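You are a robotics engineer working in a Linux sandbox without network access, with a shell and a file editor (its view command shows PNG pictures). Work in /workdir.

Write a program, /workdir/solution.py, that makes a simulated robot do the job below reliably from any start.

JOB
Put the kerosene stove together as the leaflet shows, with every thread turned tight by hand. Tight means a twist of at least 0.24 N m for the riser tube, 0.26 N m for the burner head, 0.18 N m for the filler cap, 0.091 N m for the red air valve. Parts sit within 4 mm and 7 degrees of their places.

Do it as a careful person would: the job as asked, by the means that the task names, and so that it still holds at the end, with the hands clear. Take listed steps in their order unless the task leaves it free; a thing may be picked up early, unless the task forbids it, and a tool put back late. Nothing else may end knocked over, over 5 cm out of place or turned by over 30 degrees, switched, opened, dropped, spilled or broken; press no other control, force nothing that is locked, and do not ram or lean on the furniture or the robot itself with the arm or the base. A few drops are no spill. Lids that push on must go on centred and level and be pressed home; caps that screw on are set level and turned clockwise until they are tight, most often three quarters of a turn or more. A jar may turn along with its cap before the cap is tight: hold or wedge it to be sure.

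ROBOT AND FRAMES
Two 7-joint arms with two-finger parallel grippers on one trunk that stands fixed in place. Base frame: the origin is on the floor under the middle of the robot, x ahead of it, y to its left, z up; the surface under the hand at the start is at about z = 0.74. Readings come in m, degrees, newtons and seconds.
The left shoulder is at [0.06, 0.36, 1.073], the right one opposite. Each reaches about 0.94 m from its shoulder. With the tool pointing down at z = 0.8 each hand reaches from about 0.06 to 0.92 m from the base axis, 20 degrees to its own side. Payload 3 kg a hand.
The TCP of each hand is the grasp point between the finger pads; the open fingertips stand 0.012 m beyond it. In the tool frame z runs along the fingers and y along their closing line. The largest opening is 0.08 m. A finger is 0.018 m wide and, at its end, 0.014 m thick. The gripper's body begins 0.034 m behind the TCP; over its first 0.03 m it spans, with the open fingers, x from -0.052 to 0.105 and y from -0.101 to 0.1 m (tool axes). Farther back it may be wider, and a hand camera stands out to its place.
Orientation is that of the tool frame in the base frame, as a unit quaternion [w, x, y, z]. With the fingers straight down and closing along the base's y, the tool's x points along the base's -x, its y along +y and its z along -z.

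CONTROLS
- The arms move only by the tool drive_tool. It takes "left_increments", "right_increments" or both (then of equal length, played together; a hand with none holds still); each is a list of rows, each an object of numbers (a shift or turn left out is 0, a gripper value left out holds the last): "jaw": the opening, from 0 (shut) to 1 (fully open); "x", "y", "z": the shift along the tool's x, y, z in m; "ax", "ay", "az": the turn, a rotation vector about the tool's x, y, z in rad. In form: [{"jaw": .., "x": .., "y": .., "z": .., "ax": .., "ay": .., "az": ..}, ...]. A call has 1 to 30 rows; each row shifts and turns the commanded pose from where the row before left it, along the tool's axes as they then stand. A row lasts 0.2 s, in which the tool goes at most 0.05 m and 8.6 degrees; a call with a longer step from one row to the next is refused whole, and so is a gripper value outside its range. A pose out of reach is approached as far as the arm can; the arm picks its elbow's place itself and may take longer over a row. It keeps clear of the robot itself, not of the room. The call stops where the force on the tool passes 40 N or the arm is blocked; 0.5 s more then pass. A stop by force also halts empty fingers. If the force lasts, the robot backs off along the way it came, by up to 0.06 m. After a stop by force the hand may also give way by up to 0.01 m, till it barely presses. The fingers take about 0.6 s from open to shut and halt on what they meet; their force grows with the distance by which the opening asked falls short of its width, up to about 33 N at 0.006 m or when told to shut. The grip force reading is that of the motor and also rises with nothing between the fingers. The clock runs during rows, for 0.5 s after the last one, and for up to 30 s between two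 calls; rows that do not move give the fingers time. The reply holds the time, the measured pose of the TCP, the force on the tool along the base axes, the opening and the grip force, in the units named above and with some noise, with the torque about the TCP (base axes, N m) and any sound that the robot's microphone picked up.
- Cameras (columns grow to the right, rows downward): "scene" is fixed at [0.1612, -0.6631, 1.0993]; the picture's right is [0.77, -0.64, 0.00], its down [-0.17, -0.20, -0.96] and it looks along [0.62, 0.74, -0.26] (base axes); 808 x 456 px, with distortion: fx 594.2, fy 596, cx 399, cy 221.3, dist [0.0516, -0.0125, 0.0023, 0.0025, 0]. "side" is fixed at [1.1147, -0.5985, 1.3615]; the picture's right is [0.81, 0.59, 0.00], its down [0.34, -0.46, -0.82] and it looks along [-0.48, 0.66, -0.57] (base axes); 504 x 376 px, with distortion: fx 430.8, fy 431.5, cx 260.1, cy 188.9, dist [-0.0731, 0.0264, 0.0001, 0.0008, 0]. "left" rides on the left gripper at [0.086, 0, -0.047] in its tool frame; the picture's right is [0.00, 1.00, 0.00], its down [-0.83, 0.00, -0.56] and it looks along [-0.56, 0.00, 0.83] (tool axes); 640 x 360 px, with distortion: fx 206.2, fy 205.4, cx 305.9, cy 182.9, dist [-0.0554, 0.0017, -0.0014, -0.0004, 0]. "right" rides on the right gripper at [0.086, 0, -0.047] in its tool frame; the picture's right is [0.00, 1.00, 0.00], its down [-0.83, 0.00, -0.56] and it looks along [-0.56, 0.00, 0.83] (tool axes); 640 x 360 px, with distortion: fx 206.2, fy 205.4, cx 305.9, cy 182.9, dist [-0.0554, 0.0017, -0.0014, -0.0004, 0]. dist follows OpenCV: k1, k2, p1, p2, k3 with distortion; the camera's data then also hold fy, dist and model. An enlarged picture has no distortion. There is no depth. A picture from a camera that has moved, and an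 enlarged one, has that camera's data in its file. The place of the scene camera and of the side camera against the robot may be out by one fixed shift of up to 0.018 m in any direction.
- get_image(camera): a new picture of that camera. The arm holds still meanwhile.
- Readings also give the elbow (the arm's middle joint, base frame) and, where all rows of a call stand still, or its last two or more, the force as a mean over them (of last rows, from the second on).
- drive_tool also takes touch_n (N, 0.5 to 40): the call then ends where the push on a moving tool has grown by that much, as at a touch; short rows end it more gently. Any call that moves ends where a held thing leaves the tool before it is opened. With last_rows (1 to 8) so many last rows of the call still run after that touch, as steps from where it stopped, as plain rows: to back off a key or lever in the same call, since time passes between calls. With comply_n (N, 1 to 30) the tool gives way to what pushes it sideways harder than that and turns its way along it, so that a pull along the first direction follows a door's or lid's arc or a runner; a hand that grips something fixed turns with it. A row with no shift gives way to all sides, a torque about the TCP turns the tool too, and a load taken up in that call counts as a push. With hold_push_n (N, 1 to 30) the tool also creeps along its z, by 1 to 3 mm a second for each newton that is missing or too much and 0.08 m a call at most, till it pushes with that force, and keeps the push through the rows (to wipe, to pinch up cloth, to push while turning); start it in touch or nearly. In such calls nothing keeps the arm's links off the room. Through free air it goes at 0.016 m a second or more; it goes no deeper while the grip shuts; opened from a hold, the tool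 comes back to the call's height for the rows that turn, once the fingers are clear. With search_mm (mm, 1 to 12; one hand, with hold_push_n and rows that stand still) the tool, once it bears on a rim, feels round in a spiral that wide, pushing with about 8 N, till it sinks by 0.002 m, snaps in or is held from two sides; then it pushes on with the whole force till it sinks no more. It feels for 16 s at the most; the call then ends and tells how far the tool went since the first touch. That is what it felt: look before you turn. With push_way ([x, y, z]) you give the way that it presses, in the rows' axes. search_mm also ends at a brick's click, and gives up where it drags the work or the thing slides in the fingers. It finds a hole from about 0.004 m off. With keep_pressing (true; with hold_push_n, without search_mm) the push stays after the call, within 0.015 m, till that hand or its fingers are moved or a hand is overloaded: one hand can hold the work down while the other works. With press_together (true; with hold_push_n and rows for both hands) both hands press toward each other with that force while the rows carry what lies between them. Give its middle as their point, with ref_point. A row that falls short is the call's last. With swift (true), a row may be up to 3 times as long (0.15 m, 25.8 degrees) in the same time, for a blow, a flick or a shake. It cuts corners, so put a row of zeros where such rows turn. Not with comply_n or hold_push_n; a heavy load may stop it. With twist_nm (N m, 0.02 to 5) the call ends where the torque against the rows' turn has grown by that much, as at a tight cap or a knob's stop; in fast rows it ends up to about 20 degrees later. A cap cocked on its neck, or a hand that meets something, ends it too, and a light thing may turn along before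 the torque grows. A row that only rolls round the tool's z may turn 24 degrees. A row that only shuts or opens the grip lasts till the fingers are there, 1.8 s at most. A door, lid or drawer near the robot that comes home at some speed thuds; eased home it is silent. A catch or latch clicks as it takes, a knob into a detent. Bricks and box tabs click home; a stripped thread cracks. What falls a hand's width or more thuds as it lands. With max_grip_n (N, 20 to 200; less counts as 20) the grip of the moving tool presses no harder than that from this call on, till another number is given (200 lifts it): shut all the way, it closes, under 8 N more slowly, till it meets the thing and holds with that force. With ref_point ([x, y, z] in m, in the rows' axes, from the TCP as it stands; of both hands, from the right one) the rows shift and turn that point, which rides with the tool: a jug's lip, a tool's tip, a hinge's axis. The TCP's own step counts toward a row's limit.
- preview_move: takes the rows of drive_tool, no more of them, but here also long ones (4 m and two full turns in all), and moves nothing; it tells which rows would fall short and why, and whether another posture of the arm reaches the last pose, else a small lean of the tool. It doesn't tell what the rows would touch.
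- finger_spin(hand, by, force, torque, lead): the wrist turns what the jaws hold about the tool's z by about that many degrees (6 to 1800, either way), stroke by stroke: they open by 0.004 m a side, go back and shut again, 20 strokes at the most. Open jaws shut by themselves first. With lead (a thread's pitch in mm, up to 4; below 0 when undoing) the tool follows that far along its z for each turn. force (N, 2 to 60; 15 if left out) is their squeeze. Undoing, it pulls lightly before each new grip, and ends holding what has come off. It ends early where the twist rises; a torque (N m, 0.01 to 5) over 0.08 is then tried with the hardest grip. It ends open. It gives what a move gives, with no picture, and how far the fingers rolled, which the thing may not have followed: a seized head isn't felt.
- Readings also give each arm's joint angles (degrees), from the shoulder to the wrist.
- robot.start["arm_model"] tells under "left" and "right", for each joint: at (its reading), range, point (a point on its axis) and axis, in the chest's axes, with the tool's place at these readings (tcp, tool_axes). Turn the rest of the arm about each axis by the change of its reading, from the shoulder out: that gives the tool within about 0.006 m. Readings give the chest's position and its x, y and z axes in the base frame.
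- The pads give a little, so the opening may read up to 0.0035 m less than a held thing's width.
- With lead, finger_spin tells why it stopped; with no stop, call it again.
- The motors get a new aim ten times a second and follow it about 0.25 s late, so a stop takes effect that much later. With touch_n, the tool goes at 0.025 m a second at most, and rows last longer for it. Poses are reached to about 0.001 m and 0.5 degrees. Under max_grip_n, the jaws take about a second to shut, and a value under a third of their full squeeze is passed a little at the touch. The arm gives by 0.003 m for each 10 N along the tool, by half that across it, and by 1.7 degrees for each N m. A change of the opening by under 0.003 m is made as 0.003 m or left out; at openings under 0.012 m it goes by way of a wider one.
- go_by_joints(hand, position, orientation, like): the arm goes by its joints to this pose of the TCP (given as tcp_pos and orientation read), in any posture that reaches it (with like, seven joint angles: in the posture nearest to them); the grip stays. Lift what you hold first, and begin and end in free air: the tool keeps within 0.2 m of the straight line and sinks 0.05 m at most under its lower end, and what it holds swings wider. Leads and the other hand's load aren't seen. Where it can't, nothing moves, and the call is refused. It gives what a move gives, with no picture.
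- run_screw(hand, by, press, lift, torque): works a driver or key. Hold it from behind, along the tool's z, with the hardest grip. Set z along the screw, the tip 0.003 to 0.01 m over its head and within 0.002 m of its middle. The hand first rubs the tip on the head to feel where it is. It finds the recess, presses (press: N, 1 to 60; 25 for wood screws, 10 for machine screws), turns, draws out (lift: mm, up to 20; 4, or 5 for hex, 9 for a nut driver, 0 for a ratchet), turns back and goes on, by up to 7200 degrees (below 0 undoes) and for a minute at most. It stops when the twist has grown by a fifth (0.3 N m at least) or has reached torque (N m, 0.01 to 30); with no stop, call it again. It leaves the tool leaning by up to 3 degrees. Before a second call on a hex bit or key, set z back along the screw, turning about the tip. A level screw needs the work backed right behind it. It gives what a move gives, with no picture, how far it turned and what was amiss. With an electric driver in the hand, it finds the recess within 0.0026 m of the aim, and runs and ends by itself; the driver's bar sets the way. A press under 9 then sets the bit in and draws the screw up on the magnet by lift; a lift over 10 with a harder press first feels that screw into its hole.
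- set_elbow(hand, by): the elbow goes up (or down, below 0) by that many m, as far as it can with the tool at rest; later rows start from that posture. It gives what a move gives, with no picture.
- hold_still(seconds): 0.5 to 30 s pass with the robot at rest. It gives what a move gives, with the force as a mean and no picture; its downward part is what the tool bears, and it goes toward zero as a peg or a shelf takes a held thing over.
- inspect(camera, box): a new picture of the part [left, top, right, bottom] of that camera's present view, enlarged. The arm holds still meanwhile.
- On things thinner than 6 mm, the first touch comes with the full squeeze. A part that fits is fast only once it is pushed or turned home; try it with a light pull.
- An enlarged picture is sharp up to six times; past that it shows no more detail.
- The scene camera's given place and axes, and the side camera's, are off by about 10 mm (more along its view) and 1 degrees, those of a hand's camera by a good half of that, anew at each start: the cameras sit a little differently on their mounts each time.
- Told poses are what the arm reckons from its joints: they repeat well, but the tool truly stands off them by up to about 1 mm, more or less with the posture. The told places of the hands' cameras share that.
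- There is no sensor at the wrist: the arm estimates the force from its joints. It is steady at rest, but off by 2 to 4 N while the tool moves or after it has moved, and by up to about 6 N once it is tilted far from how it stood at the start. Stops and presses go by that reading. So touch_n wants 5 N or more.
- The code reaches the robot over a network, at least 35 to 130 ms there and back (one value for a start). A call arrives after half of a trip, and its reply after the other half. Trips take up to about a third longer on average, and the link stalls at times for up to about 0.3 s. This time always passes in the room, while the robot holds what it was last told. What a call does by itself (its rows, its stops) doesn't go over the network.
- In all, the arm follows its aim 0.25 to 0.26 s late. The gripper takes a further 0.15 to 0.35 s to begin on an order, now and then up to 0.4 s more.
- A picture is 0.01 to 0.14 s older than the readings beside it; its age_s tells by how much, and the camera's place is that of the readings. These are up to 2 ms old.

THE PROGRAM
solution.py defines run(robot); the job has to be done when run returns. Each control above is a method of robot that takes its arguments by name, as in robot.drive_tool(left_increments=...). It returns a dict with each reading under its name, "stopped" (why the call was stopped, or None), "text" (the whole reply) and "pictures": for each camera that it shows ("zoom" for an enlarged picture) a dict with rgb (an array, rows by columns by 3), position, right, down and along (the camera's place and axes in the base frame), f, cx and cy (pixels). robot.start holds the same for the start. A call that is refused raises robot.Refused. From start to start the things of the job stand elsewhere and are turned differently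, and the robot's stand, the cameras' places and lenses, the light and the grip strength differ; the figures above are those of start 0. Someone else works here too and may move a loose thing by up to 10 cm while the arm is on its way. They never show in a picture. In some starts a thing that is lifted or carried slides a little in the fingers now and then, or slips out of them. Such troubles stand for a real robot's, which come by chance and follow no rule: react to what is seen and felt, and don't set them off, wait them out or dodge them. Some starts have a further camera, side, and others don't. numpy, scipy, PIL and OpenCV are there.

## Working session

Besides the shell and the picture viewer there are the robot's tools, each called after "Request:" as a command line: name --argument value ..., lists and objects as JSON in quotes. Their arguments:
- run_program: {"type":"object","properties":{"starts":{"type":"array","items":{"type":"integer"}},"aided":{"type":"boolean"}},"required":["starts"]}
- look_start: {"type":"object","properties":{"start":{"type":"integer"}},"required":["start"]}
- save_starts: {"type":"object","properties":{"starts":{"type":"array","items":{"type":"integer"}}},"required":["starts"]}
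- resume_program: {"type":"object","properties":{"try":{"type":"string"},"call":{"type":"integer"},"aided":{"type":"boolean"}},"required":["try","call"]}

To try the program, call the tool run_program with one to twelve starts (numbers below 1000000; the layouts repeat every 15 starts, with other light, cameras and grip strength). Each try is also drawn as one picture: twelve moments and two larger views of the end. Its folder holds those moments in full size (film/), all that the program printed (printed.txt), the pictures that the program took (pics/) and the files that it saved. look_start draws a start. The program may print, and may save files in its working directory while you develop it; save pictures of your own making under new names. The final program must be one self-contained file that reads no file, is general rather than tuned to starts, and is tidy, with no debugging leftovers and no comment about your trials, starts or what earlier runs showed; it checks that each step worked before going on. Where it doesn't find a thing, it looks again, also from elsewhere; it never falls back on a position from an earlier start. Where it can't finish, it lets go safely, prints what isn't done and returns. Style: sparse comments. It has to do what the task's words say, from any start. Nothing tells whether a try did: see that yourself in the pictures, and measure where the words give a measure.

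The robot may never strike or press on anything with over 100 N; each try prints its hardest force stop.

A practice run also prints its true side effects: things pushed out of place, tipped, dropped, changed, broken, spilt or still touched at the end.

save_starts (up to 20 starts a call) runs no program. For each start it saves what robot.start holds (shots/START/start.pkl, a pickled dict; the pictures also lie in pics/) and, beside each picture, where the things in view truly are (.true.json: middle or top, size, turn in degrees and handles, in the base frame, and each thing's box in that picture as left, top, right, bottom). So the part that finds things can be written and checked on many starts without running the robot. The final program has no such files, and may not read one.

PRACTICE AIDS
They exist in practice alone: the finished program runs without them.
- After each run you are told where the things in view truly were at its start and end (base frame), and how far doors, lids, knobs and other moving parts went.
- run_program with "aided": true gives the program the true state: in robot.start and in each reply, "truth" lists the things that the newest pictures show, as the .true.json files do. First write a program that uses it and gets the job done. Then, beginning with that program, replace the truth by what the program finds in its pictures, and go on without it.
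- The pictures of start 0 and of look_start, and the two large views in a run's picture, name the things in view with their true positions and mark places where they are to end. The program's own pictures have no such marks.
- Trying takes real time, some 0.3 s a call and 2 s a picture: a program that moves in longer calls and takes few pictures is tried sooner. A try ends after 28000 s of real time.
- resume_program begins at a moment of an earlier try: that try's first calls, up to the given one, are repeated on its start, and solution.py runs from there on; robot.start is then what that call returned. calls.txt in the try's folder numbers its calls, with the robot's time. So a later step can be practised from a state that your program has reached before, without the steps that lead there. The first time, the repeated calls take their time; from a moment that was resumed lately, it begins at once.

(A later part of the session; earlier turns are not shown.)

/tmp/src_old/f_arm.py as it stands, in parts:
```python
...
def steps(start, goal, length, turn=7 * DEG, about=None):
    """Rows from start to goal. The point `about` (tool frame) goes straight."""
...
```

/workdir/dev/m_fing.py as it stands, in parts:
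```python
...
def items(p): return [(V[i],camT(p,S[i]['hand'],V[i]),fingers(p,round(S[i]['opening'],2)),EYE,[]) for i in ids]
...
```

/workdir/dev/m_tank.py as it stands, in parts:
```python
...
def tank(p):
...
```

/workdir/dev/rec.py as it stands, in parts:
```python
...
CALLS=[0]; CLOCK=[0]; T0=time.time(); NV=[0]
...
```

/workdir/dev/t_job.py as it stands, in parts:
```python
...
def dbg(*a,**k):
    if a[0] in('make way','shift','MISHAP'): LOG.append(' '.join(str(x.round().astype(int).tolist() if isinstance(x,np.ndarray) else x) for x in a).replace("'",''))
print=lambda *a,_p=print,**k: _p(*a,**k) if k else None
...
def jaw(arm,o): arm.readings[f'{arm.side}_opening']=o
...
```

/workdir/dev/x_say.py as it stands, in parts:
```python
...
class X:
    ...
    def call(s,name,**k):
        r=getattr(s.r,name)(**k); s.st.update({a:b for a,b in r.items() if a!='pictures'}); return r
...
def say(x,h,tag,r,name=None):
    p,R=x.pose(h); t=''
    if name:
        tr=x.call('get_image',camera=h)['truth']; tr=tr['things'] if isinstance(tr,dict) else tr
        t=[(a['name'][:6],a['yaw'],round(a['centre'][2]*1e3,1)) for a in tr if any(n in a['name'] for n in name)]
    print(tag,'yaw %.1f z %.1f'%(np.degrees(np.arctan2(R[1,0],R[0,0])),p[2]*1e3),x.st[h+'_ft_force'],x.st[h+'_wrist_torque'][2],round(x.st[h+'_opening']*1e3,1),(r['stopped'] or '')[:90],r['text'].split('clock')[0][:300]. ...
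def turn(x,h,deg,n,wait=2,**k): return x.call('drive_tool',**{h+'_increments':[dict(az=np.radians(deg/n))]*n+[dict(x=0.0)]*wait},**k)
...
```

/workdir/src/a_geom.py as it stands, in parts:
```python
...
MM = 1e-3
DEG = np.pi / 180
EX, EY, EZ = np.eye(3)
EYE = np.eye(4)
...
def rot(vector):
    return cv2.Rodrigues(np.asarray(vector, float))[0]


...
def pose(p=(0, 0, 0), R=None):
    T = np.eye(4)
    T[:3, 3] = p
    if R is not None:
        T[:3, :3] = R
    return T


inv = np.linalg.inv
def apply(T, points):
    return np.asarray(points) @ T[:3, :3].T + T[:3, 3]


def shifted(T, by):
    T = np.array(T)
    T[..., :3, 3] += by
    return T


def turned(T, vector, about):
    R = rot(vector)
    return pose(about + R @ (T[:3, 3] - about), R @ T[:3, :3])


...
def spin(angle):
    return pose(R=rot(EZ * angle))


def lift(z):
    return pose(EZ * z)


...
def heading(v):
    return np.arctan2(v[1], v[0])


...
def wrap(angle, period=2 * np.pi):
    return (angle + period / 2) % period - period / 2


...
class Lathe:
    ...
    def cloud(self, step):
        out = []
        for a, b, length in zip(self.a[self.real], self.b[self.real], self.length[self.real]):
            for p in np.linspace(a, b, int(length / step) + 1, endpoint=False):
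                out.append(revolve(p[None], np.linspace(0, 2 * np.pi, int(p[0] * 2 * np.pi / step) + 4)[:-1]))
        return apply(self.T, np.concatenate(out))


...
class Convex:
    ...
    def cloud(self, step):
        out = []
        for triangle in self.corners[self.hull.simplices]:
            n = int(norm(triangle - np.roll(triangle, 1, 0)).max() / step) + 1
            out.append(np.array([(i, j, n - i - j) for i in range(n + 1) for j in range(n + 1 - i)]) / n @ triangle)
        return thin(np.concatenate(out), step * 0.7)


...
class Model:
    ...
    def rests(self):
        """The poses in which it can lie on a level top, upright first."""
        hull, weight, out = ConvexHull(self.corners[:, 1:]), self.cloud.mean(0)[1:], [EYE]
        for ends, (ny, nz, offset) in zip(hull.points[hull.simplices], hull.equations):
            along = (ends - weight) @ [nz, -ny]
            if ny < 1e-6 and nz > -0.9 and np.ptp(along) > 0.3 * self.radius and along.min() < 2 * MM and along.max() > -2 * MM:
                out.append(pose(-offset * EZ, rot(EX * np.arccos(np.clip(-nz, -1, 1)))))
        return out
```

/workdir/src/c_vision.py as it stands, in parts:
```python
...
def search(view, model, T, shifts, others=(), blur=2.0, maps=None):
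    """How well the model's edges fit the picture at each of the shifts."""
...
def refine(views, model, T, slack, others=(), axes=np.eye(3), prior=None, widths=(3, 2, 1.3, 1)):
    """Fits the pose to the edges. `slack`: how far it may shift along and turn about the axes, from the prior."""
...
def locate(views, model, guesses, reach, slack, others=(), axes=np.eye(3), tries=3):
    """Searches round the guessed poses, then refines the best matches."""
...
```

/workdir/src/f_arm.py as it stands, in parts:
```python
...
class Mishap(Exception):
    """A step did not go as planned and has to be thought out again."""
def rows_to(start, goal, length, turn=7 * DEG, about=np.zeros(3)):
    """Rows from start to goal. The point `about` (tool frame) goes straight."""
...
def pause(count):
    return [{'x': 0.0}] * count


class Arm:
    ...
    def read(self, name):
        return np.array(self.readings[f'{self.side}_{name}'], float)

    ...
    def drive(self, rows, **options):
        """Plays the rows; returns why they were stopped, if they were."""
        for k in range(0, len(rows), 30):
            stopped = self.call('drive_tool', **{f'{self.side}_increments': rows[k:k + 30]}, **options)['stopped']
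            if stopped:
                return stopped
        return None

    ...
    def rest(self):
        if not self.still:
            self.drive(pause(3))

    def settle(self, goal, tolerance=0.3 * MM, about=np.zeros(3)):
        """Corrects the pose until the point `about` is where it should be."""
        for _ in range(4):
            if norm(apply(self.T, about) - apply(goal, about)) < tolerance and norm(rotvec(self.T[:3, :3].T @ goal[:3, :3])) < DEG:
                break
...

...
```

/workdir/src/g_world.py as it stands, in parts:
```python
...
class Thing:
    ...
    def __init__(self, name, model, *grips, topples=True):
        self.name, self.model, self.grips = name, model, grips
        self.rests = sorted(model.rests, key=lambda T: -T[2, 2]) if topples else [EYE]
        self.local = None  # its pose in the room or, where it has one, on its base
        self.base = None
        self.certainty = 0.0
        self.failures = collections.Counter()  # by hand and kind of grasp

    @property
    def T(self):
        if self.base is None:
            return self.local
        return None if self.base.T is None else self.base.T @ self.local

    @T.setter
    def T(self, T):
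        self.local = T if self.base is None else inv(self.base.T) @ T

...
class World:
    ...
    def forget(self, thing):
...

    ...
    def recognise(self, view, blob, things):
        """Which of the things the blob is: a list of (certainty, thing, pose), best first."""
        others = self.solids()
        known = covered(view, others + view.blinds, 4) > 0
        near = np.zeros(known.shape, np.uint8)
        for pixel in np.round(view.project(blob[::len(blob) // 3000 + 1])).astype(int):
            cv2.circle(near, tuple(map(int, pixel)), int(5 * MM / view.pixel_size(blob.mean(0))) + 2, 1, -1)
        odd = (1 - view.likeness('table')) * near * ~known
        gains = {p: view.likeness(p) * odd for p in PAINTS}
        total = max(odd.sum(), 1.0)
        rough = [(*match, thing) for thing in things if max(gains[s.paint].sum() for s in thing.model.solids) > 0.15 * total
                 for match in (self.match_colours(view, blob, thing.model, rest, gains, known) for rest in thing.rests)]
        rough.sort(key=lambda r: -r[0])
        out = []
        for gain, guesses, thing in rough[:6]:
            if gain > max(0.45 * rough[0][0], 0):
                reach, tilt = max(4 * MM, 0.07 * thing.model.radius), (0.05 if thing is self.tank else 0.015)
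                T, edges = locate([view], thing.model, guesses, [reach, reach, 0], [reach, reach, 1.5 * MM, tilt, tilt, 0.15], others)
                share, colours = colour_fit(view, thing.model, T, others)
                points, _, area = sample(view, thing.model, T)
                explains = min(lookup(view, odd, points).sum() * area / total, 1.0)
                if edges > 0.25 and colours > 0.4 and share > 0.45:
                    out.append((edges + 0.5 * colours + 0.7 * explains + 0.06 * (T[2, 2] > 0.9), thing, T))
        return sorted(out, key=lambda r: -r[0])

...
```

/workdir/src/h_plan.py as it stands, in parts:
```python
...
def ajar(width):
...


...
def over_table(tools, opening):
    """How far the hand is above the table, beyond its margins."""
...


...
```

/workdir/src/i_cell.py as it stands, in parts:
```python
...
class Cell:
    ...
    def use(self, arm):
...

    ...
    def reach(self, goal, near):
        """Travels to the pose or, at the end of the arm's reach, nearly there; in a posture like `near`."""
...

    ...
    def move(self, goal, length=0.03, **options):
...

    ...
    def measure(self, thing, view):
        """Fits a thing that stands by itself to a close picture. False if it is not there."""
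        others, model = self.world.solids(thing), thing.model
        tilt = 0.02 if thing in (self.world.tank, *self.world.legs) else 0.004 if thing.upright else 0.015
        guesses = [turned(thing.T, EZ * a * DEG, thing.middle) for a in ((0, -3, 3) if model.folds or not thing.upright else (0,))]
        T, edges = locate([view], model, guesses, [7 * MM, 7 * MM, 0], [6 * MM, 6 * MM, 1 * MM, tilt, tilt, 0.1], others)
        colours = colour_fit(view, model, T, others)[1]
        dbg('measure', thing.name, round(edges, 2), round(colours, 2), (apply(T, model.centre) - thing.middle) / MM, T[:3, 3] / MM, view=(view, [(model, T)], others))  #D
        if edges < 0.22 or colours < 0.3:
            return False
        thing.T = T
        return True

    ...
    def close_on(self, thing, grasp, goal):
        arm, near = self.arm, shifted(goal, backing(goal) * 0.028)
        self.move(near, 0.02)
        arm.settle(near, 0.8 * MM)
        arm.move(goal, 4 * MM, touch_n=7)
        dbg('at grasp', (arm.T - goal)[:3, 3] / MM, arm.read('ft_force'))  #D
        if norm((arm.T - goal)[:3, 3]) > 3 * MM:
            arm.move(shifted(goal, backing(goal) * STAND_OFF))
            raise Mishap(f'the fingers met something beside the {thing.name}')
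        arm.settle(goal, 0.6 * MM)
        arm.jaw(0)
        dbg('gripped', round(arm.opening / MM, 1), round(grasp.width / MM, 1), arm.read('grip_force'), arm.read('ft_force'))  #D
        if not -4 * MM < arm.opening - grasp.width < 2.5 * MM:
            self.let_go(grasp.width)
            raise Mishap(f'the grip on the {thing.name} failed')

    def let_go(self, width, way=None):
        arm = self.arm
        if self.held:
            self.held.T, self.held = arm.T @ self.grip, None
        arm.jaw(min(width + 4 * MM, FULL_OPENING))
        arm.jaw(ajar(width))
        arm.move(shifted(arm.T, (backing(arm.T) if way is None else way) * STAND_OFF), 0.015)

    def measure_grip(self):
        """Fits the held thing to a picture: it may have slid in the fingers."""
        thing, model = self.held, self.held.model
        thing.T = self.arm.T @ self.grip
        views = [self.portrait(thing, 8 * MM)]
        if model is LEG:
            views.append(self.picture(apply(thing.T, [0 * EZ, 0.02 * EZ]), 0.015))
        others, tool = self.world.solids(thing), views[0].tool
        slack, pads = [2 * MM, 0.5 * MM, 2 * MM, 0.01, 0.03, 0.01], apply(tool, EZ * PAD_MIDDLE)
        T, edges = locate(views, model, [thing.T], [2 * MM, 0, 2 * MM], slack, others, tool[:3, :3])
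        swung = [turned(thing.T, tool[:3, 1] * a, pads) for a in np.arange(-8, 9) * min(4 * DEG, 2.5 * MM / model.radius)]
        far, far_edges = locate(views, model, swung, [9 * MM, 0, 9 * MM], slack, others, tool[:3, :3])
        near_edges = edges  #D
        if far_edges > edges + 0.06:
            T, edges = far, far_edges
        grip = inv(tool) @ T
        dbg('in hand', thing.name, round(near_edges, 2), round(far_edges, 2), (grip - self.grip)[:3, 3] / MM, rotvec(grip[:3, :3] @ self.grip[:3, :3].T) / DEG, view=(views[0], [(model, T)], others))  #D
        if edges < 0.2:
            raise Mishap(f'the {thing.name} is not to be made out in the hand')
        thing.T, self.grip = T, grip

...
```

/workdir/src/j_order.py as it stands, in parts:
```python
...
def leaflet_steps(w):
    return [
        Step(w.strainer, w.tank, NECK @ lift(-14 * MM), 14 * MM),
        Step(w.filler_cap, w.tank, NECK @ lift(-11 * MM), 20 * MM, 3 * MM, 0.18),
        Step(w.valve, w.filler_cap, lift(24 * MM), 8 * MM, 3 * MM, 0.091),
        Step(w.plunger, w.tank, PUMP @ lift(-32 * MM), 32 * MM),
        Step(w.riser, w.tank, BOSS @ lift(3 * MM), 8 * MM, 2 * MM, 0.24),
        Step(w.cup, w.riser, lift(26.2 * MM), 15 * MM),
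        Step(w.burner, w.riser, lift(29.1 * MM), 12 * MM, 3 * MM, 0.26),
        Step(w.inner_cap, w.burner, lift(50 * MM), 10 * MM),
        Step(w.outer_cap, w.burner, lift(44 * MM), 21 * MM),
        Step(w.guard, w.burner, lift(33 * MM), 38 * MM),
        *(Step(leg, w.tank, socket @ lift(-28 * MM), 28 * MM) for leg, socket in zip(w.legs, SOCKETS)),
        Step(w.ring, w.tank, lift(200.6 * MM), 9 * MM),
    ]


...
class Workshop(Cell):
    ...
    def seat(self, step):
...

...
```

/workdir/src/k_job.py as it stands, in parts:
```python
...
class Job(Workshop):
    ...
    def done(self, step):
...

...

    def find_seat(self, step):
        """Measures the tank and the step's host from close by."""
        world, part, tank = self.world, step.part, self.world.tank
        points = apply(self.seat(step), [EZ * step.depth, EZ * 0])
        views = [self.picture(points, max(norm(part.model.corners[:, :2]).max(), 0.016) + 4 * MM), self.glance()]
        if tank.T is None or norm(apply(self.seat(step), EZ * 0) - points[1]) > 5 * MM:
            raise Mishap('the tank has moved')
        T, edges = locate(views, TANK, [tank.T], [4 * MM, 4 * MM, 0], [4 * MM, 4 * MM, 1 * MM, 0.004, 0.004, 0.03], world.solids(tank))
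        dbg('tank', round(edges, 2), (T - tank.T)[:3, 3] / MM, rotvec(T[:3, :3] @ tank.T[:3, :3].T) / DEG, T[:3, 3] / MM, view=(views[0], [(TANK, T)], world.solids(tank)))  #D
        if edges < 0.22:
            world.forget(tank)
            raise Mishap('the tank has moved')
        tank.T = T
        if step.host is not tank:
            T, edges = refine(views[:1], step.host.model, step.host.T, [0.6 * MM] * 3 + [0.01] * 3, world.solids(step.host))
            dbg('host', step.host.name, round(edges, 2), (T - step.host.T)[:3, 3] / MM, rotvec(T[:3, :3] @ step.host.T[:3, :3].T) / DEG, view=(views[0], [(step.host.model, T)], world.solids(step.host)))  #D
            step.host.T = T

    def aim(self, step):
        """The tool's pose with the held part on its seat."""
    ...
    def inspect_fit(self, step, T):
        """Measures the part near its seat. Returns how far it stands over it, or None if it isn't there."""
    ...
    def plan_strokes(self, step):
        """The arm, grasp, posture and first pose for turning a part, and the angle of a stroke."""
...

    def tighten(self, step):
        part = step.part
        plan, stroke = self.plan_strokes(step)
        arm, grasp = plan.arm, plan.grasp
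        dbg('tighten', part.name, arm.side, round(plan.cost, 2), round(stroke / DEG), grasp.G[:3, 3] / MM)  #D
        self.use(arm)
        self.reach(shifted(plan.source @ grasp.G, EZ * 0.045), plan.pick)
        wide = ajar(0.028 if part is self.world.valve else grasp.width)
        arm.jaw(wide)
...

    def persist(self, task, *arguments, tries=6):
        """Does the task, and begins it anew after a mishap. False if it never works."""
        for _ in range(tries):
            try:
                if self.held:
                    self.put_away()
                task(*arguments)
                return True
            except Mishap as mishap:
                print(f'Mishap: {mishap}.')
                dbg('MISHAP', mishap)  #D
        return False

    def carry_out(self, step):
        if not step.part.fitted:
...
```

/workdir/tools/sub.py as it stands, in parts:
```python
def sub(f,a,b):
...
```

Request:
resume_program --try "014_start2" --call 195 --aided true

```text
start 2: the program ran to its end; ended at 430 s after 75 calls; force stops 0; side effects: none; picture: runs/016_start2/film.png
truly, at the start (base frame, m): stove tank middle [0.701, 0.05, 0.798], turned -90.0 degrees; fuel strainer middle [0.77, 0.179, 0.751], turned -147.0 degrees; pump plunger middle [0.656, -0.107, 0.772], turned 53.0 degrees; copper spirit cup middle [0.73, -0.183, 0.746], turned -166.0 degrees; inner flame cap middle [0.764, -0.252, 0.747], turned 66.0 degrees; outer flame cap middle [0.762, -0.081, 0.753], turned -53.0 degrees; wind guard middle [0.849, -0.368, 0.757], turned -40.0 degrees; stove leg middle [0.876, -0.079, 0.828], turned -99.0 degrees; stove leg middle [0.868, -0.123, 0.828], turned -99.0 degrees; stove leg middle [0.861, -0.168, 0.828],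 turned -99.0 degrees; pan ring middle [0.777, 0.477, 0.747], turned 71.0 degrees; filler cap middle [0.632, 0.214, 0.756], turned -179.0 degrees; red air valve middle [0.84, 0.202, 0.746], turned -77.0 degrees; riser tube middle [0.581, 0.203, 0.753], turned -111.0 degrees; burner head middle [0.652, -0.229, 0.77], turned 1.0 degrees
truly, at the end (base frame, m): stove tank middle [0.7, 0.051, 0.798], turned -92.0 degrees; pump plunger middle [0.656, -0.107, 0.772], turned 53.0 degrees; copper spirit cup middle [0.73, -0.183, 0.746], turned -166.0 degrees; inner flame cap middle [0.764, -0.252, 0.747], turned 66.0 degrees; outer flame cap middle [0.762, -0.081, 0.753], turned -53.0 degrees; wind guard middle [0.849, -0.368, 0.757], turned -40.0 degrees; stove leg middle [0.876, -0.079, 0.828], turned -99.0 degrees; stove leg middle [0.868, -0.123, 0.828], turned -99.0 degrees; stove leg middle [0.861, -0.168, 0.828], turned -99.0 degrees; pan ring middle [0.777, 0.477, 0.747], turned 71.0 degrees; filler cap middle [0.683, 0.099, 0.845], turned 105.0 degrees; red air valve middle [0.84, 0.202, 0.746], turned -77.0 degrees; riser tube middle [0.581, 0.203, 0.753], turned -111.0 degrees; burner head middle [0.652, -0.229, 0.77], turned 1.0 degrees; parts block middle [0.86, -0.177, 0.753], turned -99.0 degrees; kerosene stove leaflet middle [1.082, 0.029, 0.873], turned -104.0 degrees
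still yaw 5.4 z 851.5 [0.6, 0.3, 3.4] 0.0 31.5   [('stove ', -90.0, 798.0), ('filler', 141.0, 845.0)]
t yaw -0.6 z 851.5 [0.1, -1.0, 2.6] 0.07 31.5   [('stove ', -90.0, 798.0), ('filler', 135.0, 845.0)]
t yaw -6.5 z 851.5 [0.3, 0.0, 3.2] 0.17 31.5   [('stove ', -90.0, 798.0), ('filler', 129.0, 845.0)]
t yaw -12.3 z 851.5 [0.1, -0.1, 2.3] 0.22 31.5   [('stove ', -90.0, 798.0), ('filler', 124.0, 845.0)]
t yaw -18.2 z 851.5 [0.3, 0.2, 3.2] 0.23 31.5   [('stove ', -90.0, 798.0), ('filler', 118.0, 845.0)]
open yaw -18.6 z 849.7 [0.3, -0.3, 0.7] 0.1 44.5   [('stove ', -90.0, 798.0), ('filler', 118.0, 845.0)]
back yaw 101.4 z 850.0 [1.6, -0.1, 0.7] 0.0 44.5   
shut yaw 101.4 z 850.0 [1.9, -0.6, 0.7] 0.08 31.5   [('stove ', -90.0, 798.0), ('filler', 118.0, 845.0)]
fast yaw 77.7 z 850.0 [0.0, -0.8, 1.0] 0.11 32.2   [('stove ', -90.0, 798.0), ('filler', 111.0, 845.0)]
fast yaw 54.0 z 850.0 [5.2, -1.3, 0.4] 0.31 32.1   [('stove ', -92.0, 798.0), ('filler', 108.0, 845.0)]
fast yaw 29.8 z 850.1 [3.2, 0.4, 1.8] 0.3 31.5   [('stove ', -92.0, 798.0), ('filler', 106.0, 845.0)]
fast yaw 5.7 z 849.9 [-0.7, 4.3, 3.0] 0.03 31.8   [('stove ', -92.0, 798.0), ('filler', 105.0, 845.0)]
open yaw 5.6 z 850.1 [1.0, 0.2, 1.7] -0.01 44.8   [('stove ', -92.0, 798.0), ('filler', 105.0, 845.0)]
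[(-0.03, -0.03), (-0.02, -0.01), (0.02, 0.02), (0.0, -0.01), (-0.05, -0.04), (0.0, 0.01), (-0.09, -0.09), (-0.03, -0.02), (0.12, 0.12), (-0.03, -0.02), (0.11, 0.1), (0.06, 0.09), (0.02, 0.01), (0.01, 0.01), (0.0, 0.01), (0.08, 0.07), (-0.1, -0.1), (0.01, 0.0), (0.02, 0.02), (-0.01, -0.01), (-0.01, -0.02), (0.11, 0.08), (-0.06, -0.05), (0.03, 0.05)]
spin yaw 5.7 z 850.5 [1.5, -0.3, 0.9] -0.04 49.3   [('stove ', -92.0, 798.0), ('filler', 105.0, 845.0)]
```

```bash
cd /workdir
python3 - <<'E'
s=open('/workdir/dev/x_say.py').read().replace("r['text'].split('clock')[0][:300].strip()","' | '.join(l for l in r['text'].split('\\n') if not l.startswith(('left_','right_','clock','chest','left joints','right joints')))[:400]")
open('/workdir/dev/x_say.py','w').write(s)
E
cp dev/x_say.py solution.py; cat >> solution.py <<'E'

def run(robot):
    x=X(robot); h='left'; N=('filler','tank')
    say(x,h,'still',x.call('hold_still',seconds=0.5),N)
    for i in range(7):
        t=x.st['clock']; r=x.call('finger_spin',hand=h,by=720,force=15,torque=0.26,lead=1.5); say(x,h,'spin %.0fs'%(r['clock']-t),r,N)
    print([k for k in r if not k.startswith(('left','right'))])
E
```

```text
(no output)
```

Request:
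resume_program --try "014_start14" --call 126 --aided true

```text
start 14: the program ran to its end; ended at 327 s after 16 calls; force stops 0; side effects: none; picture: runs/017_start14/film.png
truly, at the start (base frame, m): stove tank middle [0.745, 0.126, 0.798], turned 167.0 degrees; fuel strainer middle [0.568, 0.196, 0.751], turned 146.0 degrees; pump plunger middle [0.822, -0.014, 0.772], turned -56.0 degrees; copper spirit cup middle [0.76, -0.025, 0.746], turned 10.0 degrees; inner flame cap middle [0.638, -0.192, 0.747], turned -145.0 degrees; outer flame cap middle [0.609, -0.032, 0.753], turned 50.0 degrees; wind guard middle [0.664, -0.283, 0.757], turned -98.0 degrees; stove leg middle [0.82, -0.095, 0.828], turned -90.0 degrees; stove leg middle [0.82, -0.14, 0.828], turned -90.0 degrees; stove leg middle [0.82, -0.185, 0.828], turned -90.0 degrees; pan ring middle [0.799, 0.359, 0.747], turned -92.0 degrees; filler cap middle [0.728, 0.521, 0.756], turned -38.0 degrees; red air valve middle [0.622, 0.319, 0.746], turned -82.0 degrees; riser tube middle [0.716, -0.213, 0.753], turned -150.0 degrees; burner head middle [0.879, -0.329, 0.764], turned 123.0 degrees; parts block middle [0.82, -0.195, 0.753], turned -90.0 degrees
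truly, at the end (base frame, m): stove tank middle [0.748, 0.128, 0.798], turned 166.0 degrees; fuel strainer middle [0.797, 0.134, 0.837], turned 57.0 degrees; pump plunger middle [0.822, -0.014, 0.772], turned -56.0 degrees; copper spirit cup middle [0.76, -0.025, 0.746], turned 10.0 degrees; inner flame cap middle [0.638, -0.192, 0.747], turned -145.0 degrees; outer flame cap middle [0.609, -0.032, 0.753], turned 50.0 degrees; wind guard middle [0.664, -0.283, 0.757], turned -98.0 degrees; stove leg middle [0.82, -0.095, 0.828], turned -90.0 degrees; stove leg middle [0.82, -0.14, 0.828], turned -90.0 degrees; stove leg middle [0.82, -0.185, 0.828], turned -90.0 degrees; pan ring middle [0.799, 0.359, 0.747], turned -92.0 degrees; filler cap middle [0.797, 0.135, 0.845], turned 63.0 degrees; red air valve middle [0.622, 0.319, 0.746], turned -82.0 degrees; riser tube middle [0.716, -0.213, 0.753], turned -150.0 degrees; burner head middle [0.879, -0.329, 0.764], turned 123.0 degrees; kerosene stove leaflet middle [1.064, 0.069, 0.873], turned -81.0 degrees
still yaw 167.3 z 851.4 [0.0, -0.7, 3.3] 0.17 32.6   [('stove ', 167.0, 798.0), ('filler', 68.0, 849.0)]
spin 44s yaw -13.2 z 848.5 [0.7, 0.5, 1.8] 0.12 50.6  fingers rolled: 720.0 | strokes: 5 [('stove ', 167.0, 798.0), ('filler', 67.0, 846.0)]
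spin 38s yaw 50.2 z 847.3 [0.9, -1.0, 1.4] 0.03 50.2 the twist at the wrist rose to the torque asked for fingers rolled: 342.0 | strokes: 4 | stopped: the twist at the wrist rose to the torque asked for [('stove ', 167.0, 798.0), ('filler', 68.0, 845.0)]
spin 13s yaw 50.2 z 847.3 [-0.7, -0.2, 0.8] 0.13 50.0 the twist at the wrist rose to the torque asked for fingers rolled: 1.0 | strokes: 2 | stopped: the twist at the wrist rose to the torque asked for [('stove ', 167.0, 798.0), ('filler', 67.0, 845.0)]
spin 13s yaw 49.0 z 847.4 [0.0, -0.9, 1.8] 0.21 49.1 the twist at the wrist rose to the torque asked for fingers rolled: 1.0 | strokes: 2 | stopped: the twist at the wrist rose to the torque asked for [('stove ', 167.0, 798.0), ('filler', 66.0, 845.0)]
spin 13s yaw 48.8 z 847.4 [0.1, -0.8, 2.1] 0.07 50.0 the twist at the wrist rose to the torque asked for fingers rolled: 0.0 | strokes: 2 | stopped: the twist at the wrist rose to the torque asked for [('stove ', 167.0, 798.0), ('filler', 65.0, 845.0)]
spin 13s yaw 48.3 z 847.5 [0.2, -0.4, 1.4] 0.0 49.0 the twist at the wrist rose to the torque asked for fingers rolled: 1.0 | strokes: 2 | stopped: the twist at the wrist rose to the torque asked for [('stove ', 167.0, 798.0), ('filler', 64.0, 845.0)]
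spin 13s yaw 47.6 z 847.5 [-0.2, -1.4, 1.5] 0.18 49.0 the twist at the wrist rose to the torque asked for fingers rolled: 1.0 | strokes: 2 | stopped: the twist at the wrist rose to the torque asked for [('stove ', 166.0, 798.0), ('filler', 63.0, 845.0)]
['stopped', 'text', 'clock', 'chest position', 'chest axes', 'fingers rolled', 'strokes', 'truth', 'pictures']
```

```bash
cd /workdir; cat > /tmp/e.py <<'E'
exec(open('tools/sub.py').read())
sub('a_geom.py','''        hull, weight, out = ConvexHull(self.corners[:, 1:]), self.cloud.mean(0)[1:], [EYE]
        for ends, (ny, nz, offset) in zip(hull.points[hull.simplices], hull.equations):
            along = (ends - weight) @ [nz, -ny]
            if ny < 1e-6 and nz > -0.9 and np.ptp(along) > 0.3 * self.radius and along.min() < 2 * MM and along.max() > -2 * MM:
                out.append(pose(-offset * EZ, rot(EX * np.arccos(np.clip(-nz, -1, 1)))))
        return out
''','''        out = [EYE]
        for side in [EYE, spin(np.pi / 2)][:1 + (self.folds == 2)]:
            hull, weight = ConvexHull(apply(side, self.corners)[:, 1:]), self.cloud.mean(0)[1:]
            for ends, (ny, nz, offset) in zip(hull.points[hull.simplices], hull.equations):
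                along = (ends - weight) @ [nz, -ny]
                if ny < 1e-6 and nz > -0.9 and np.ptp(along) > 0.3 * self.radius and along.min() < 2 * MM and along.max() > -2 * MM:
                    out.append(pose(-offset * EZ, rot(EX * np.arccos(np.clip(-nz, -1, 1)))) @ side)
        return out
''')
sub('a_geom.py','''def lift(z):''','''def spun_like(T, other):
    """T, turned about its own z to come nearest to the other pose."""
    R = T[:3, :3].T @ other[:3, :3]
    return T @ spin(np.arctan2(R[1, 0] - R[0, 1], R[0, 0] + R[1, 1]))


def lift(z):''')
sub('g_world.py','''    @property
    def middle(self):''','''    def rolled(self, poses):
        """The valve rolls on its hub until a wing dips to the table. Its pose is kept as if the wings were level."""
        rolls = (0, -8, 8, -16, 16) if self.model is VALVE else (0,)
        return [T @ spin(a * DEG) for T in poses for a in rolls]

    @property
    def middle(self):''')
sub('g_world.py','''                T, edges = locate([view], thing.model, guesses, [reach, reach, 0], [reach, reach, 1.5 * MM, tilt, tilt, 0.15], others)
''','''                slack = [reach, reach, 1.5 * MM, tilt, tilt, 0.15]
                T, edges = locate([view], thing.model, thing.rolled(guesses), [reach, reach, 0], slack, others)
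''')
sub('g_world.py','''                    out.append((edges + 0.5 * colours + 0.7 * explains + 0.06 * (T[2, 2] > 0.9), thing, T))
''','''                    out.append((edges + 0.5 * colours + 0.7 * explains + 0.06 * (T[2, 2] > 0.9), thing, thing.at_rest(T)))
''')
sub('g_world.py','''    @property
    def middle(self):''','''    def at_rest(self, T):
        """The pose with the roll taken out that a lying thing may have about its axis."""
        if abs(T[2, 2]) > 0.5:
            return T
        return T @ spin(wrap(heading(T[2, :2]) - np.pi / 2, np.pi))

    @property
    def middle(self):''')
sub('i_cell.py',"T, edges = locate([view], model, guesses, [7 * MM","T, edges = locate([view], model, thing.rolled(guesses), [7 * MM")
sub('i_cell.py','''            return False
        thing.T = T
''','''            return False
        thing.T = T if model.folds and abs(T[2, 2]) > 0.5 else spun_like(T, thing.T)
''')
sub('i_cell.py',"locate(views, model, [thing.T], [2 * MM, 0, 2 * MM]","locate(views, model, thing.rolled([thing.T]), [2 * MM, 0, 2 * MM]")
sub('i_cell.py',"locate(views, model, swung, [9","locate(views, model, thing.rolled(swung), [9")
sub('i_cell.py','''        grip = inv(tool) @ T
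''','''        T = spun_like(T, thing.T) if model is VALVE else T
        grip = inv(tool) @ T
''')
sub('i_cell.py','''        arm.settle(goal, 0.6 * MM)
        arm.jaw(0)
''','''        arm.settle(goal, 0.6 * MM)
        if thing.model is VALVE and over_table(goal, arm.opening) < 4 * MM:
            self.feel_table()
        arm.jaw(0)
''')
sub('i_cell.py','''    def let_go(self, width, way=None):''','''    def feel_table(self):
        """Brings the fingertips down to just over the table."""
        arm = self.arm
        arm.move(shifted(arm.T, -EZ * (over_table(arm.T, arm.opening) + 4.5 * MM)), 0.5 * MM, touch_n=5)
        arm.drive(pause(2))
        dbg('table', round(over_table(arm.T, arm.opening) / MM + 1, 1), arm.read('ft_force'))  #D

    def let_go(self, width, way=None):''')
sub('j_order.py',"NECK @ lift(-11 * MM), 20 * MM, 3 * MM, 0.18)","NECK @ lift(-11.2 * MM), 20 * MM, 4.6 * MM, 0.18)")
s=open('src/k_job.py').read()
a,b=s.index('    def tighten('),s.index('    def persist(')
s=s[:a]+'''    def twist(self, axis, angle, limit, rate, **options):
        """Turns the hand clockwise about a point. Returns how far it went, and whether the twist reached the limit."""
        arm, start = self.arm, self.arm.T
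        about, count = apply(inv(start), axis), int(angle / rate) + 1
        step = turned(start, -EZ * angle / count, axis)
        stopped = arm.drive(rows_to(start, step, 0.01, np.pi, about) * count, twist_nm=limit, **options)
        went = wrap(heading(start[:3, 0]) - heading(arm.T[:3, 0]) - angle / 2) + angle / 2
        dbg('twist', round(went / DEG), round((arm.T - start)[2, 3] / MM, 1), arm.read('ft_force'), arm.read('wrist_torque')[2], round(arm.opening / MM, 1), stopped and stopped[:70])  #D
        if stopped and 'torque' not in stopped:
            raise Mishap(f'the arm was stopped: {stopped}')
        return went, bool(stopped)

    def turn_home(self, step, stroke):
        """One stroke with the part in the grip. True once the part stands against the full twist time after time."""
        arm, axis, limit = self.arm, step.part.T[:3, 3], step.torque * 1.2 + 0.04
        went, stopped = self.twist(axis, stroke, limit, 6 * DEG, hold_push_n=5)
        stalls = 0
        while stopped and stalls < 3 and stroke - went > 12 * DEG:
            arm.jaw(arm.opening + 4 * MM)
            arm.jaw(0)
            more, stopped = self.twist(axis, min(stroke - went, 30 * DEG), limit, 1.5 * DEG)
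            went, stalls = went + more, (stalls + 1) * (stopped and more < 8 * DEG)
        return stalls == 3

    def tighten(self, step):
        part, valve = step.part, step.part is self.world.valve
        plan, stroke = self.plan_strokes(step)
        arm, grasp = plan.arm, plan.grasp
        dbg('tighten', part.name, arm.side, round(plan.cost, 2), round(stroke / DEG), grasp.G[:3, 3] / MM)  #D
        self.use(arm)
        self.reach(shifted(plan.source @ grasp.G, EZ * 0.045), plan.pick)
        wide, yaw, stalled = ajar(0.028 if valve else grasp.width), heading(plan.source[:3, 0]), False
        arm.jaw(wide)
        for k in range(int(6 * 2 * np.pi / stroke)):
            self.find_tank(step)
            height = self.inspect_fit(step, part.T)
            if height is None:
                self.world.forget(part)
                raise Mishap(f'the {part.name} is not on its thread')
            if stalled and height < 1.5 * MM:
                self.tight.add(part)
                break
            start = pose(part.T[:3, 3]) @ spin(yaw + valve * wrap(heading(part.T[:3, 0]) - yaw, np.pi))
            if k:
                arm.settle(start @ grasp.G, 0.5 * MM)
                arm.jaw(0)
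            else:
                self.close_on(part, grasp, start @ grasp.G)
            stalled = self.turn_home(step, stroke)
            self.probe(step, stalled)  #D
            arm.jaw(wide)
            back = (heading(start[:3, 0]) - heading((arm.T @ inv(grasp.G))[:3, 0]) + 0.2) % (2 * np.pi) - 0.2
            arm.move(turned(arm.T, EZ * back / 2, start[:3, 3]), turn=20 * DEG)
            arm.move(start @ grasp.G, turn=20 * DEG)
        self.let_go(wide - 12 * MM)
        if part not in self.tight:
            raise Mishap(f'the {part.name} does not come tight')

'''+s[b:]
s=s.replace('''    def find_seat(self, step):
        """Measures the tank and the step's host from close by."""''','''    def find_tank(self, step):
        """Measures the tank from close by. Returns the picture of the step's seat."""''')
s=s.replace('''        tank.T = T
        if step.host is not tank:
            T, edges = refine(views[:1],''','''        tank.T = T
        return views[0]

    def find_seat(self, step):
        world, views = self.world, [self.find_tank(step)]
        if step.host is not world.tank:
            T, edges = refine(views[:1],''')
open('src/k_job.py','w').write(s)
E
python3 /tmp/e.py
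cat > dev/probe.py <<'E'


def _probe(self, step, centre):
    pass
Job.probe = _probe
_drive=Arm.call
def _stops(self,control,**k):
    r=_drive(self,control,**k); s=r.get('stopped')
    extra=[l for l in r['text'].split('\n') if re.search('sound|crack|thud|click|heard',l,re.I)]
    if extra or s and not re.search('torque grew|force on the tool changed',s): dbg('STOP',control,s,*extra)
    return r
Arm.call=_stops
def save(job,tag):
    w=job.world; os.makedirs('ck',exist_ok=True)
    st=dict(tag=tag,things=[(t.local,t.base and t.base.name,t.certainty) for t in w.things],top=w.top,tight=[t.name for t in job.tight],home=job.block_home,arm=job.arm.side,out=[a.side for a in job.out],
            arms={s:(a.mount,a.table_tone,a.offset,a.lens) for s,a in job.arms.items()},readings={k:v for k,v in job.arm.readings.items() if k not in('pictures','truth')},calls=CALLS[0])
    pickle.dump(st,open(f'ck/{CALLS[0]}.pkl','wb')); dbg('CHECKPOINT',tag)
_p = Job.persist
def _persist(s,task,*a,tries=0):
    if not s.held: save(s,task.__name__+' '+(a[0].part.name if a and isinstance(a[0],Step) else ''))
    return _p(s,task,*a,tries=min(tries or 9,TRIES))
TRIES=3
Job.persist=_persist
_t=Job.tighten
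def _tighten(s,step): save(s,'tighten '+step.part.name); return _t(s,step)
Job.tighten=_tighten
def load(robot,path):
    st=pickle.load(open(path,'rb')); CALLS[0]=st['calls']
    real=robot.start
    class Proxy:
        start=dict(st['readings'],pictures={s:v[3] for s,v in st['arms'].items()})
        def __getattr__(self,k): return getattr(robot,k)
    job=Job(Proxy()); w=job.world; by={t.name:t for t in w.things}
    for t,(local,base,c) in zip(w.things,st['things']): t.local,t.base,t.certainty=local,by.get(base),c
    w.top=st['top']; w.leaflet_views=[None]*4; job.tight={by[n] for n in st['tight']}; job.block_home=st['home']
    job.arm=job.arms[st['arm']]; job.out={job.arms[s] for s in st['out']}
    for s,(m,tone,off,_) in st['arms'].items(): a=job.arms[s]; a.mount,a.table_tone,a.offset=m,tone,off
    return job
def resume(robot,path,last=None):
    job=load(robot,path)
    for step in job.steps.values():
        if not job.done(step) and not job.persist(job.carry_out,step) or step.part.name==last: break
    else:
        if job.block_home is not None: job.persist(job.return_block)
        job.persist(job.park)
    print([s.part.name for s in job.steps.values() if not job.done(s)])
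E
tools/build.sh dev/rec.py dev/probe.py; python3 - <<'E'
exec(open('/workdir/tools/lib.py').read())
for r in World().valve.rests: print(round(np.arccos(r[2,2])/DEG), r[2,:3].round(2), apply(r,VALVE.centre)[2]/MM)
E
TMO=280 tools/par.sh dev/t_job.py 7 14
```

```text
2061 solution.py
0 [0. 0. 1.] 7.849999999999999
48 [0.74 0.   0.67] 9.572133858567526
90 [0. 1. 0.] 5.800000000000001
121 [ 0.    0.86 -0.52] 5.558534046895788
180 [ 0.  0. -1.] 7.849999999999999
7 FAILED 23 make way riser tube [tank]; shift tank [750, 183] [780, 153] 35 []; (air valve 3.1/60); MISHAP there is no free way for the arm; MISHAP there is no free way for the arm; MISHAP there is no free way for the arm; MISHAP there is no free way for the arm
14 OK 24 (air valve 3.1/60); relay riser tube r3.4 to [ 0.72 -0.35] tilt 90; (burner head 1.6/40)
```

Request:
run_program --starts '[2,14,5]' --aided true

```text
start 2: the program ran to its end; ended at 1508 s after 976 calls; force stops 0; side effects: none; picture: runs/018_start2/film.png
truly, at the start (base frame, m): stove tank middle [0.701, 0.05, 0.798], turned -90.0 degrees; fuel strainer middle [0.77, 0.179, 0.751], turned -147.0 degrees; pump plunger middle [0.656, -0.107, 0.772], turned 53.0 degrees; copper spirit cup middle [0.73, -0.183, 0.746], turned -166.0 degrees; inner flame cap middle [0.764, -0.252, 0.747], turned 66.0 degrees; outer flame cap middle [0.762, -0.081, 0.753], turned -53.0 degrees; wind guard middle [0.849, -0.368, 0.757], turned -40.0 degrees; stove leg middle [0.876, -0.079, 0.828], turned -99.0 degrees; stove leg middle [0.868, -0.123, 0.828], turned -99.0 degrees; stove leg middle [0.861, -0.168, 0.828], turned -99.0 degrees; pan ring middle [0.777, 0.477, 0.747], turned 71.0 degrees; filler cap middle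 [0.632, 0.214, 0.756], turned -179.0 degrees; red air valve middle [0.84, 0.202, 0.746], turned -77.0 degrees; riser tube middle [0.581, 0.203, 0.753], turned -111.0 degrees; burner head middle [0.652, -0.229, 0.77], turned 1.0 degrees
truly, at the end (base frame, m): stove tank middle [0.699, 0.054, 0.798], turned -90.0 degrees; fuel strainer middle [0.68, 0.1, 0.837], turned -179.0 degrees; pump plunger middle [0.667, -0.02, 0.85], turned -111.0 degrees; copper spirit cup middle [0.708, 0.053, 0.86], turned -136.0 degrees; inner flame cap middle [0.708, 0.054, 0.915], turned 6.0 degrees; outer flame cap middle [0.707, 0.053, 0.915], turned 81.0 degrees; wind guard middle [0.707, 0.054, 0.907], turned -100.0 degrees; stove leg middle [0.752, -0.022, 0.868], turned 30.0 degrees; stove leg middle [0.751, 0.13, 0.868], turned -61.0 degrees; stove leg middle [0.62, 0.053, 0.868], turned -147.0 degrees; pan ring middle [0.696, 0.054, 0.947], turned -90.0 degrees; filler cap middle [0.68, 0.1, 0.845], turned 134.0 degrees; red air valve middle [0.68, 0.1, 0.861], turned -16.0 degrees; riser tube middle [0.708, 0.054, 0.849], turned -78.0 degrees; burner head middle [0.708, 0.054, 0.887], turned 98.0 degrees
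The stove is put together.

start 14: the program ran to its end; ended at 1588 s after 1090 calls; force stops 0; side effects: none; picture: runs/018_start14/film.png
truly, at the start (base frame, m): stove tank middle [0.745, 0.126, 0.798], turned 167.0 degrees; fuel strainer middle [0.568, 0.196, 0.751], turned 146.0 degrees; pump plunger middle [0.822, -0.014, 0.772], turned -56.0 degrees; copper spirit cup middle [0.76, -0.025, 0.746], turned 10.0 degrees; inner flame cap middle [0.638, -0.192, 0.747], turned -145.0 degrees; outer flame cap middle [0.609, -0.032, 0.753], turned 50.0 degrees; wind guard middle [0.664, -0.283, 0.757], turned -98.0 degrees; stove leg middle [0.82, -0.095, 0.828], turned -90.0 degrees; stove leg middle [0.82, -0.14, 0.828], turned -90.0 degrees; stove leg middle [0.82, -0.185, 0.828], turned -90.0 degrees; pan ring middle [0.799, 0.359, 0.747], turned -92.0 degrees; filler cap middle [0.728, 0.521, 0.756], turned -38.0 degrees; red air valve middle [0.622, 0.319, 0.746], turned -82.0 degrees; riser tube middle [0.716, -0.213, 0.753], turned -150.0 degrees; burner head middle [0.879, -0.329, 0.764], turned 123.0 degrees; parts block middle [0.82, -0.195, 0.753], turned -90.0 degrees
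truly, at the end (base frame, m): stove tank middle [0.747, 0.126, 0.798], turned 168.0 degrees; fuel strainer middle [0.795, 0.134, 0.837], turned 29.0 degrees; pump plunger middle [0.682, 0.173, 0.85], turned -96.0 degrees; copper spirit cup middle [0.746, 0.117, 0.86], turned -153.0 degrees; inner flame cap middle [0.745, 0.116, 0.915], turned 82.0 degrees; outer flame cap middle [0.745, 0.116, 0.915], turned -38.0 degrees; wind guard middle [0.746, 0.116, 0.907], turned 114.0 degrees; stove leg middle [0.661, 0.09, 0.868], turned -46.0 degrees; stove leg middle [0.81, 0.058, 0.868], turned 1.0 degrees; stove leg middle [0.763, 0.203, 0.868], turned -158.0 degrees; pan ring middle [0.734, 0.113, 0.947], turned -73.0 degrees; filler cap middle [0.796, 0.133, 0.845], turned 71.0 degrees; red air valve middle [0.796, 0.133, 0.861], turned -46.0 degrees; riser tube middle [0.745, 0.117, 0.849], turned -108.0 degrees; burner head middle [0.745, 0.117, 0.887], turned -135.0 degrees
Mishap: something on the table has moved.
The stove is put together.

start 5: the program ran to its end; ended at 1640 s after 1099 calls; force stops 0; side effects: none; picture: runs/018_start5/film.png
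truly, at the start (base frame, m): stove tank middle [0.69, -0.044, 0.798], turned -2.0 degrees; fuel strainer middle [0.642, 0.355, 0.751], turned 36.0 degrees; pump plunger middle [0.706, -0.397, 0.772], turned -104.0 degrees; copper spirit cup middle [0.59, -0.198, 0.746], turned -43.0 degrees; inner flame cap middle [0.807, -0.16, 0.747], turned -90.0 degrees; outer flame cap middle [0.906, -0.117, 0.753], turned 154.0 degrees; wind guard middle [0.61, -0.391, 0.757], turned 68.0 degrees; stove leg middle [0.8, -0.238, 0.828], turned -93.0 degrees; stove leg middle [0.797, -0.283, 0.828], turned -93.0 degrees; stove leg middle [0.795, -0.327, 0.828], turned -93.0 degrees; pan ring middle [0.836, 0.348, 0.747], turned -11.0 degrees; filler cap middle [0.861, 0.035, 0.756], turned -93.0 degrees; red air valve middle [0.567, 0.336, 0.746], turned -75.0 degrees; riser tube middle [0.715, -0.27, 0.753], turned 10.0 degrees; burner head middle [0.804, -0.481, 0.77], turned 79.0 degrees; parts block middle [0.795, -0.337, 0.753], turned -93.0 degrees
truly, at the end (base frame, m): stove tank middle [0.659, -0.015, 0.798], turned -2.0 degrees; fuel strainer middle [0.612, -0.031, 0.837], turned -12.0 degrees; pump plunger middle [0.73, -0.051, 0.85], turned 163.0 degrees; copper spirit cup middle [0.658, -0.006, 0.86], turned -76.0 degrees; inner flame cap middle [0.659, -0.006, 0.915], turned 73.0 degrees; outer flame cap middle [0.659, -0.006, 0.915], turned -103.0 degrees; wind guard middle [0.658, -0.005, 0.907], turned -100.0 degrees; stove leg middle [0.736, 0.035, 0.868], turned -13.0 degrees; stove leg middle [0.584, 0.042, 0.868], turned -14.0 degrees; stove leg middle [0.655, -0.094, 0.868], turned -2.0 degrees; pan ring middle [0.649, 0.001, 0.947], turned -123.0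 degrees; filler cap middle [0.611, -0.031, 0.845], turned 147.0 degrees; red air valve middle [0.611, -0.031, 0.861], turned 7.0 degrees; riser tube middle [0.659, -0.006, 0.849], turned 73.0 degrees; burner head middle [0.659, -0.006, 0.887], turned 32.0 degrees
Mishap: the fingers met something beside the filler cap.
Mishap: the inner flame cap is not where it should be.
The stove is put together.
```

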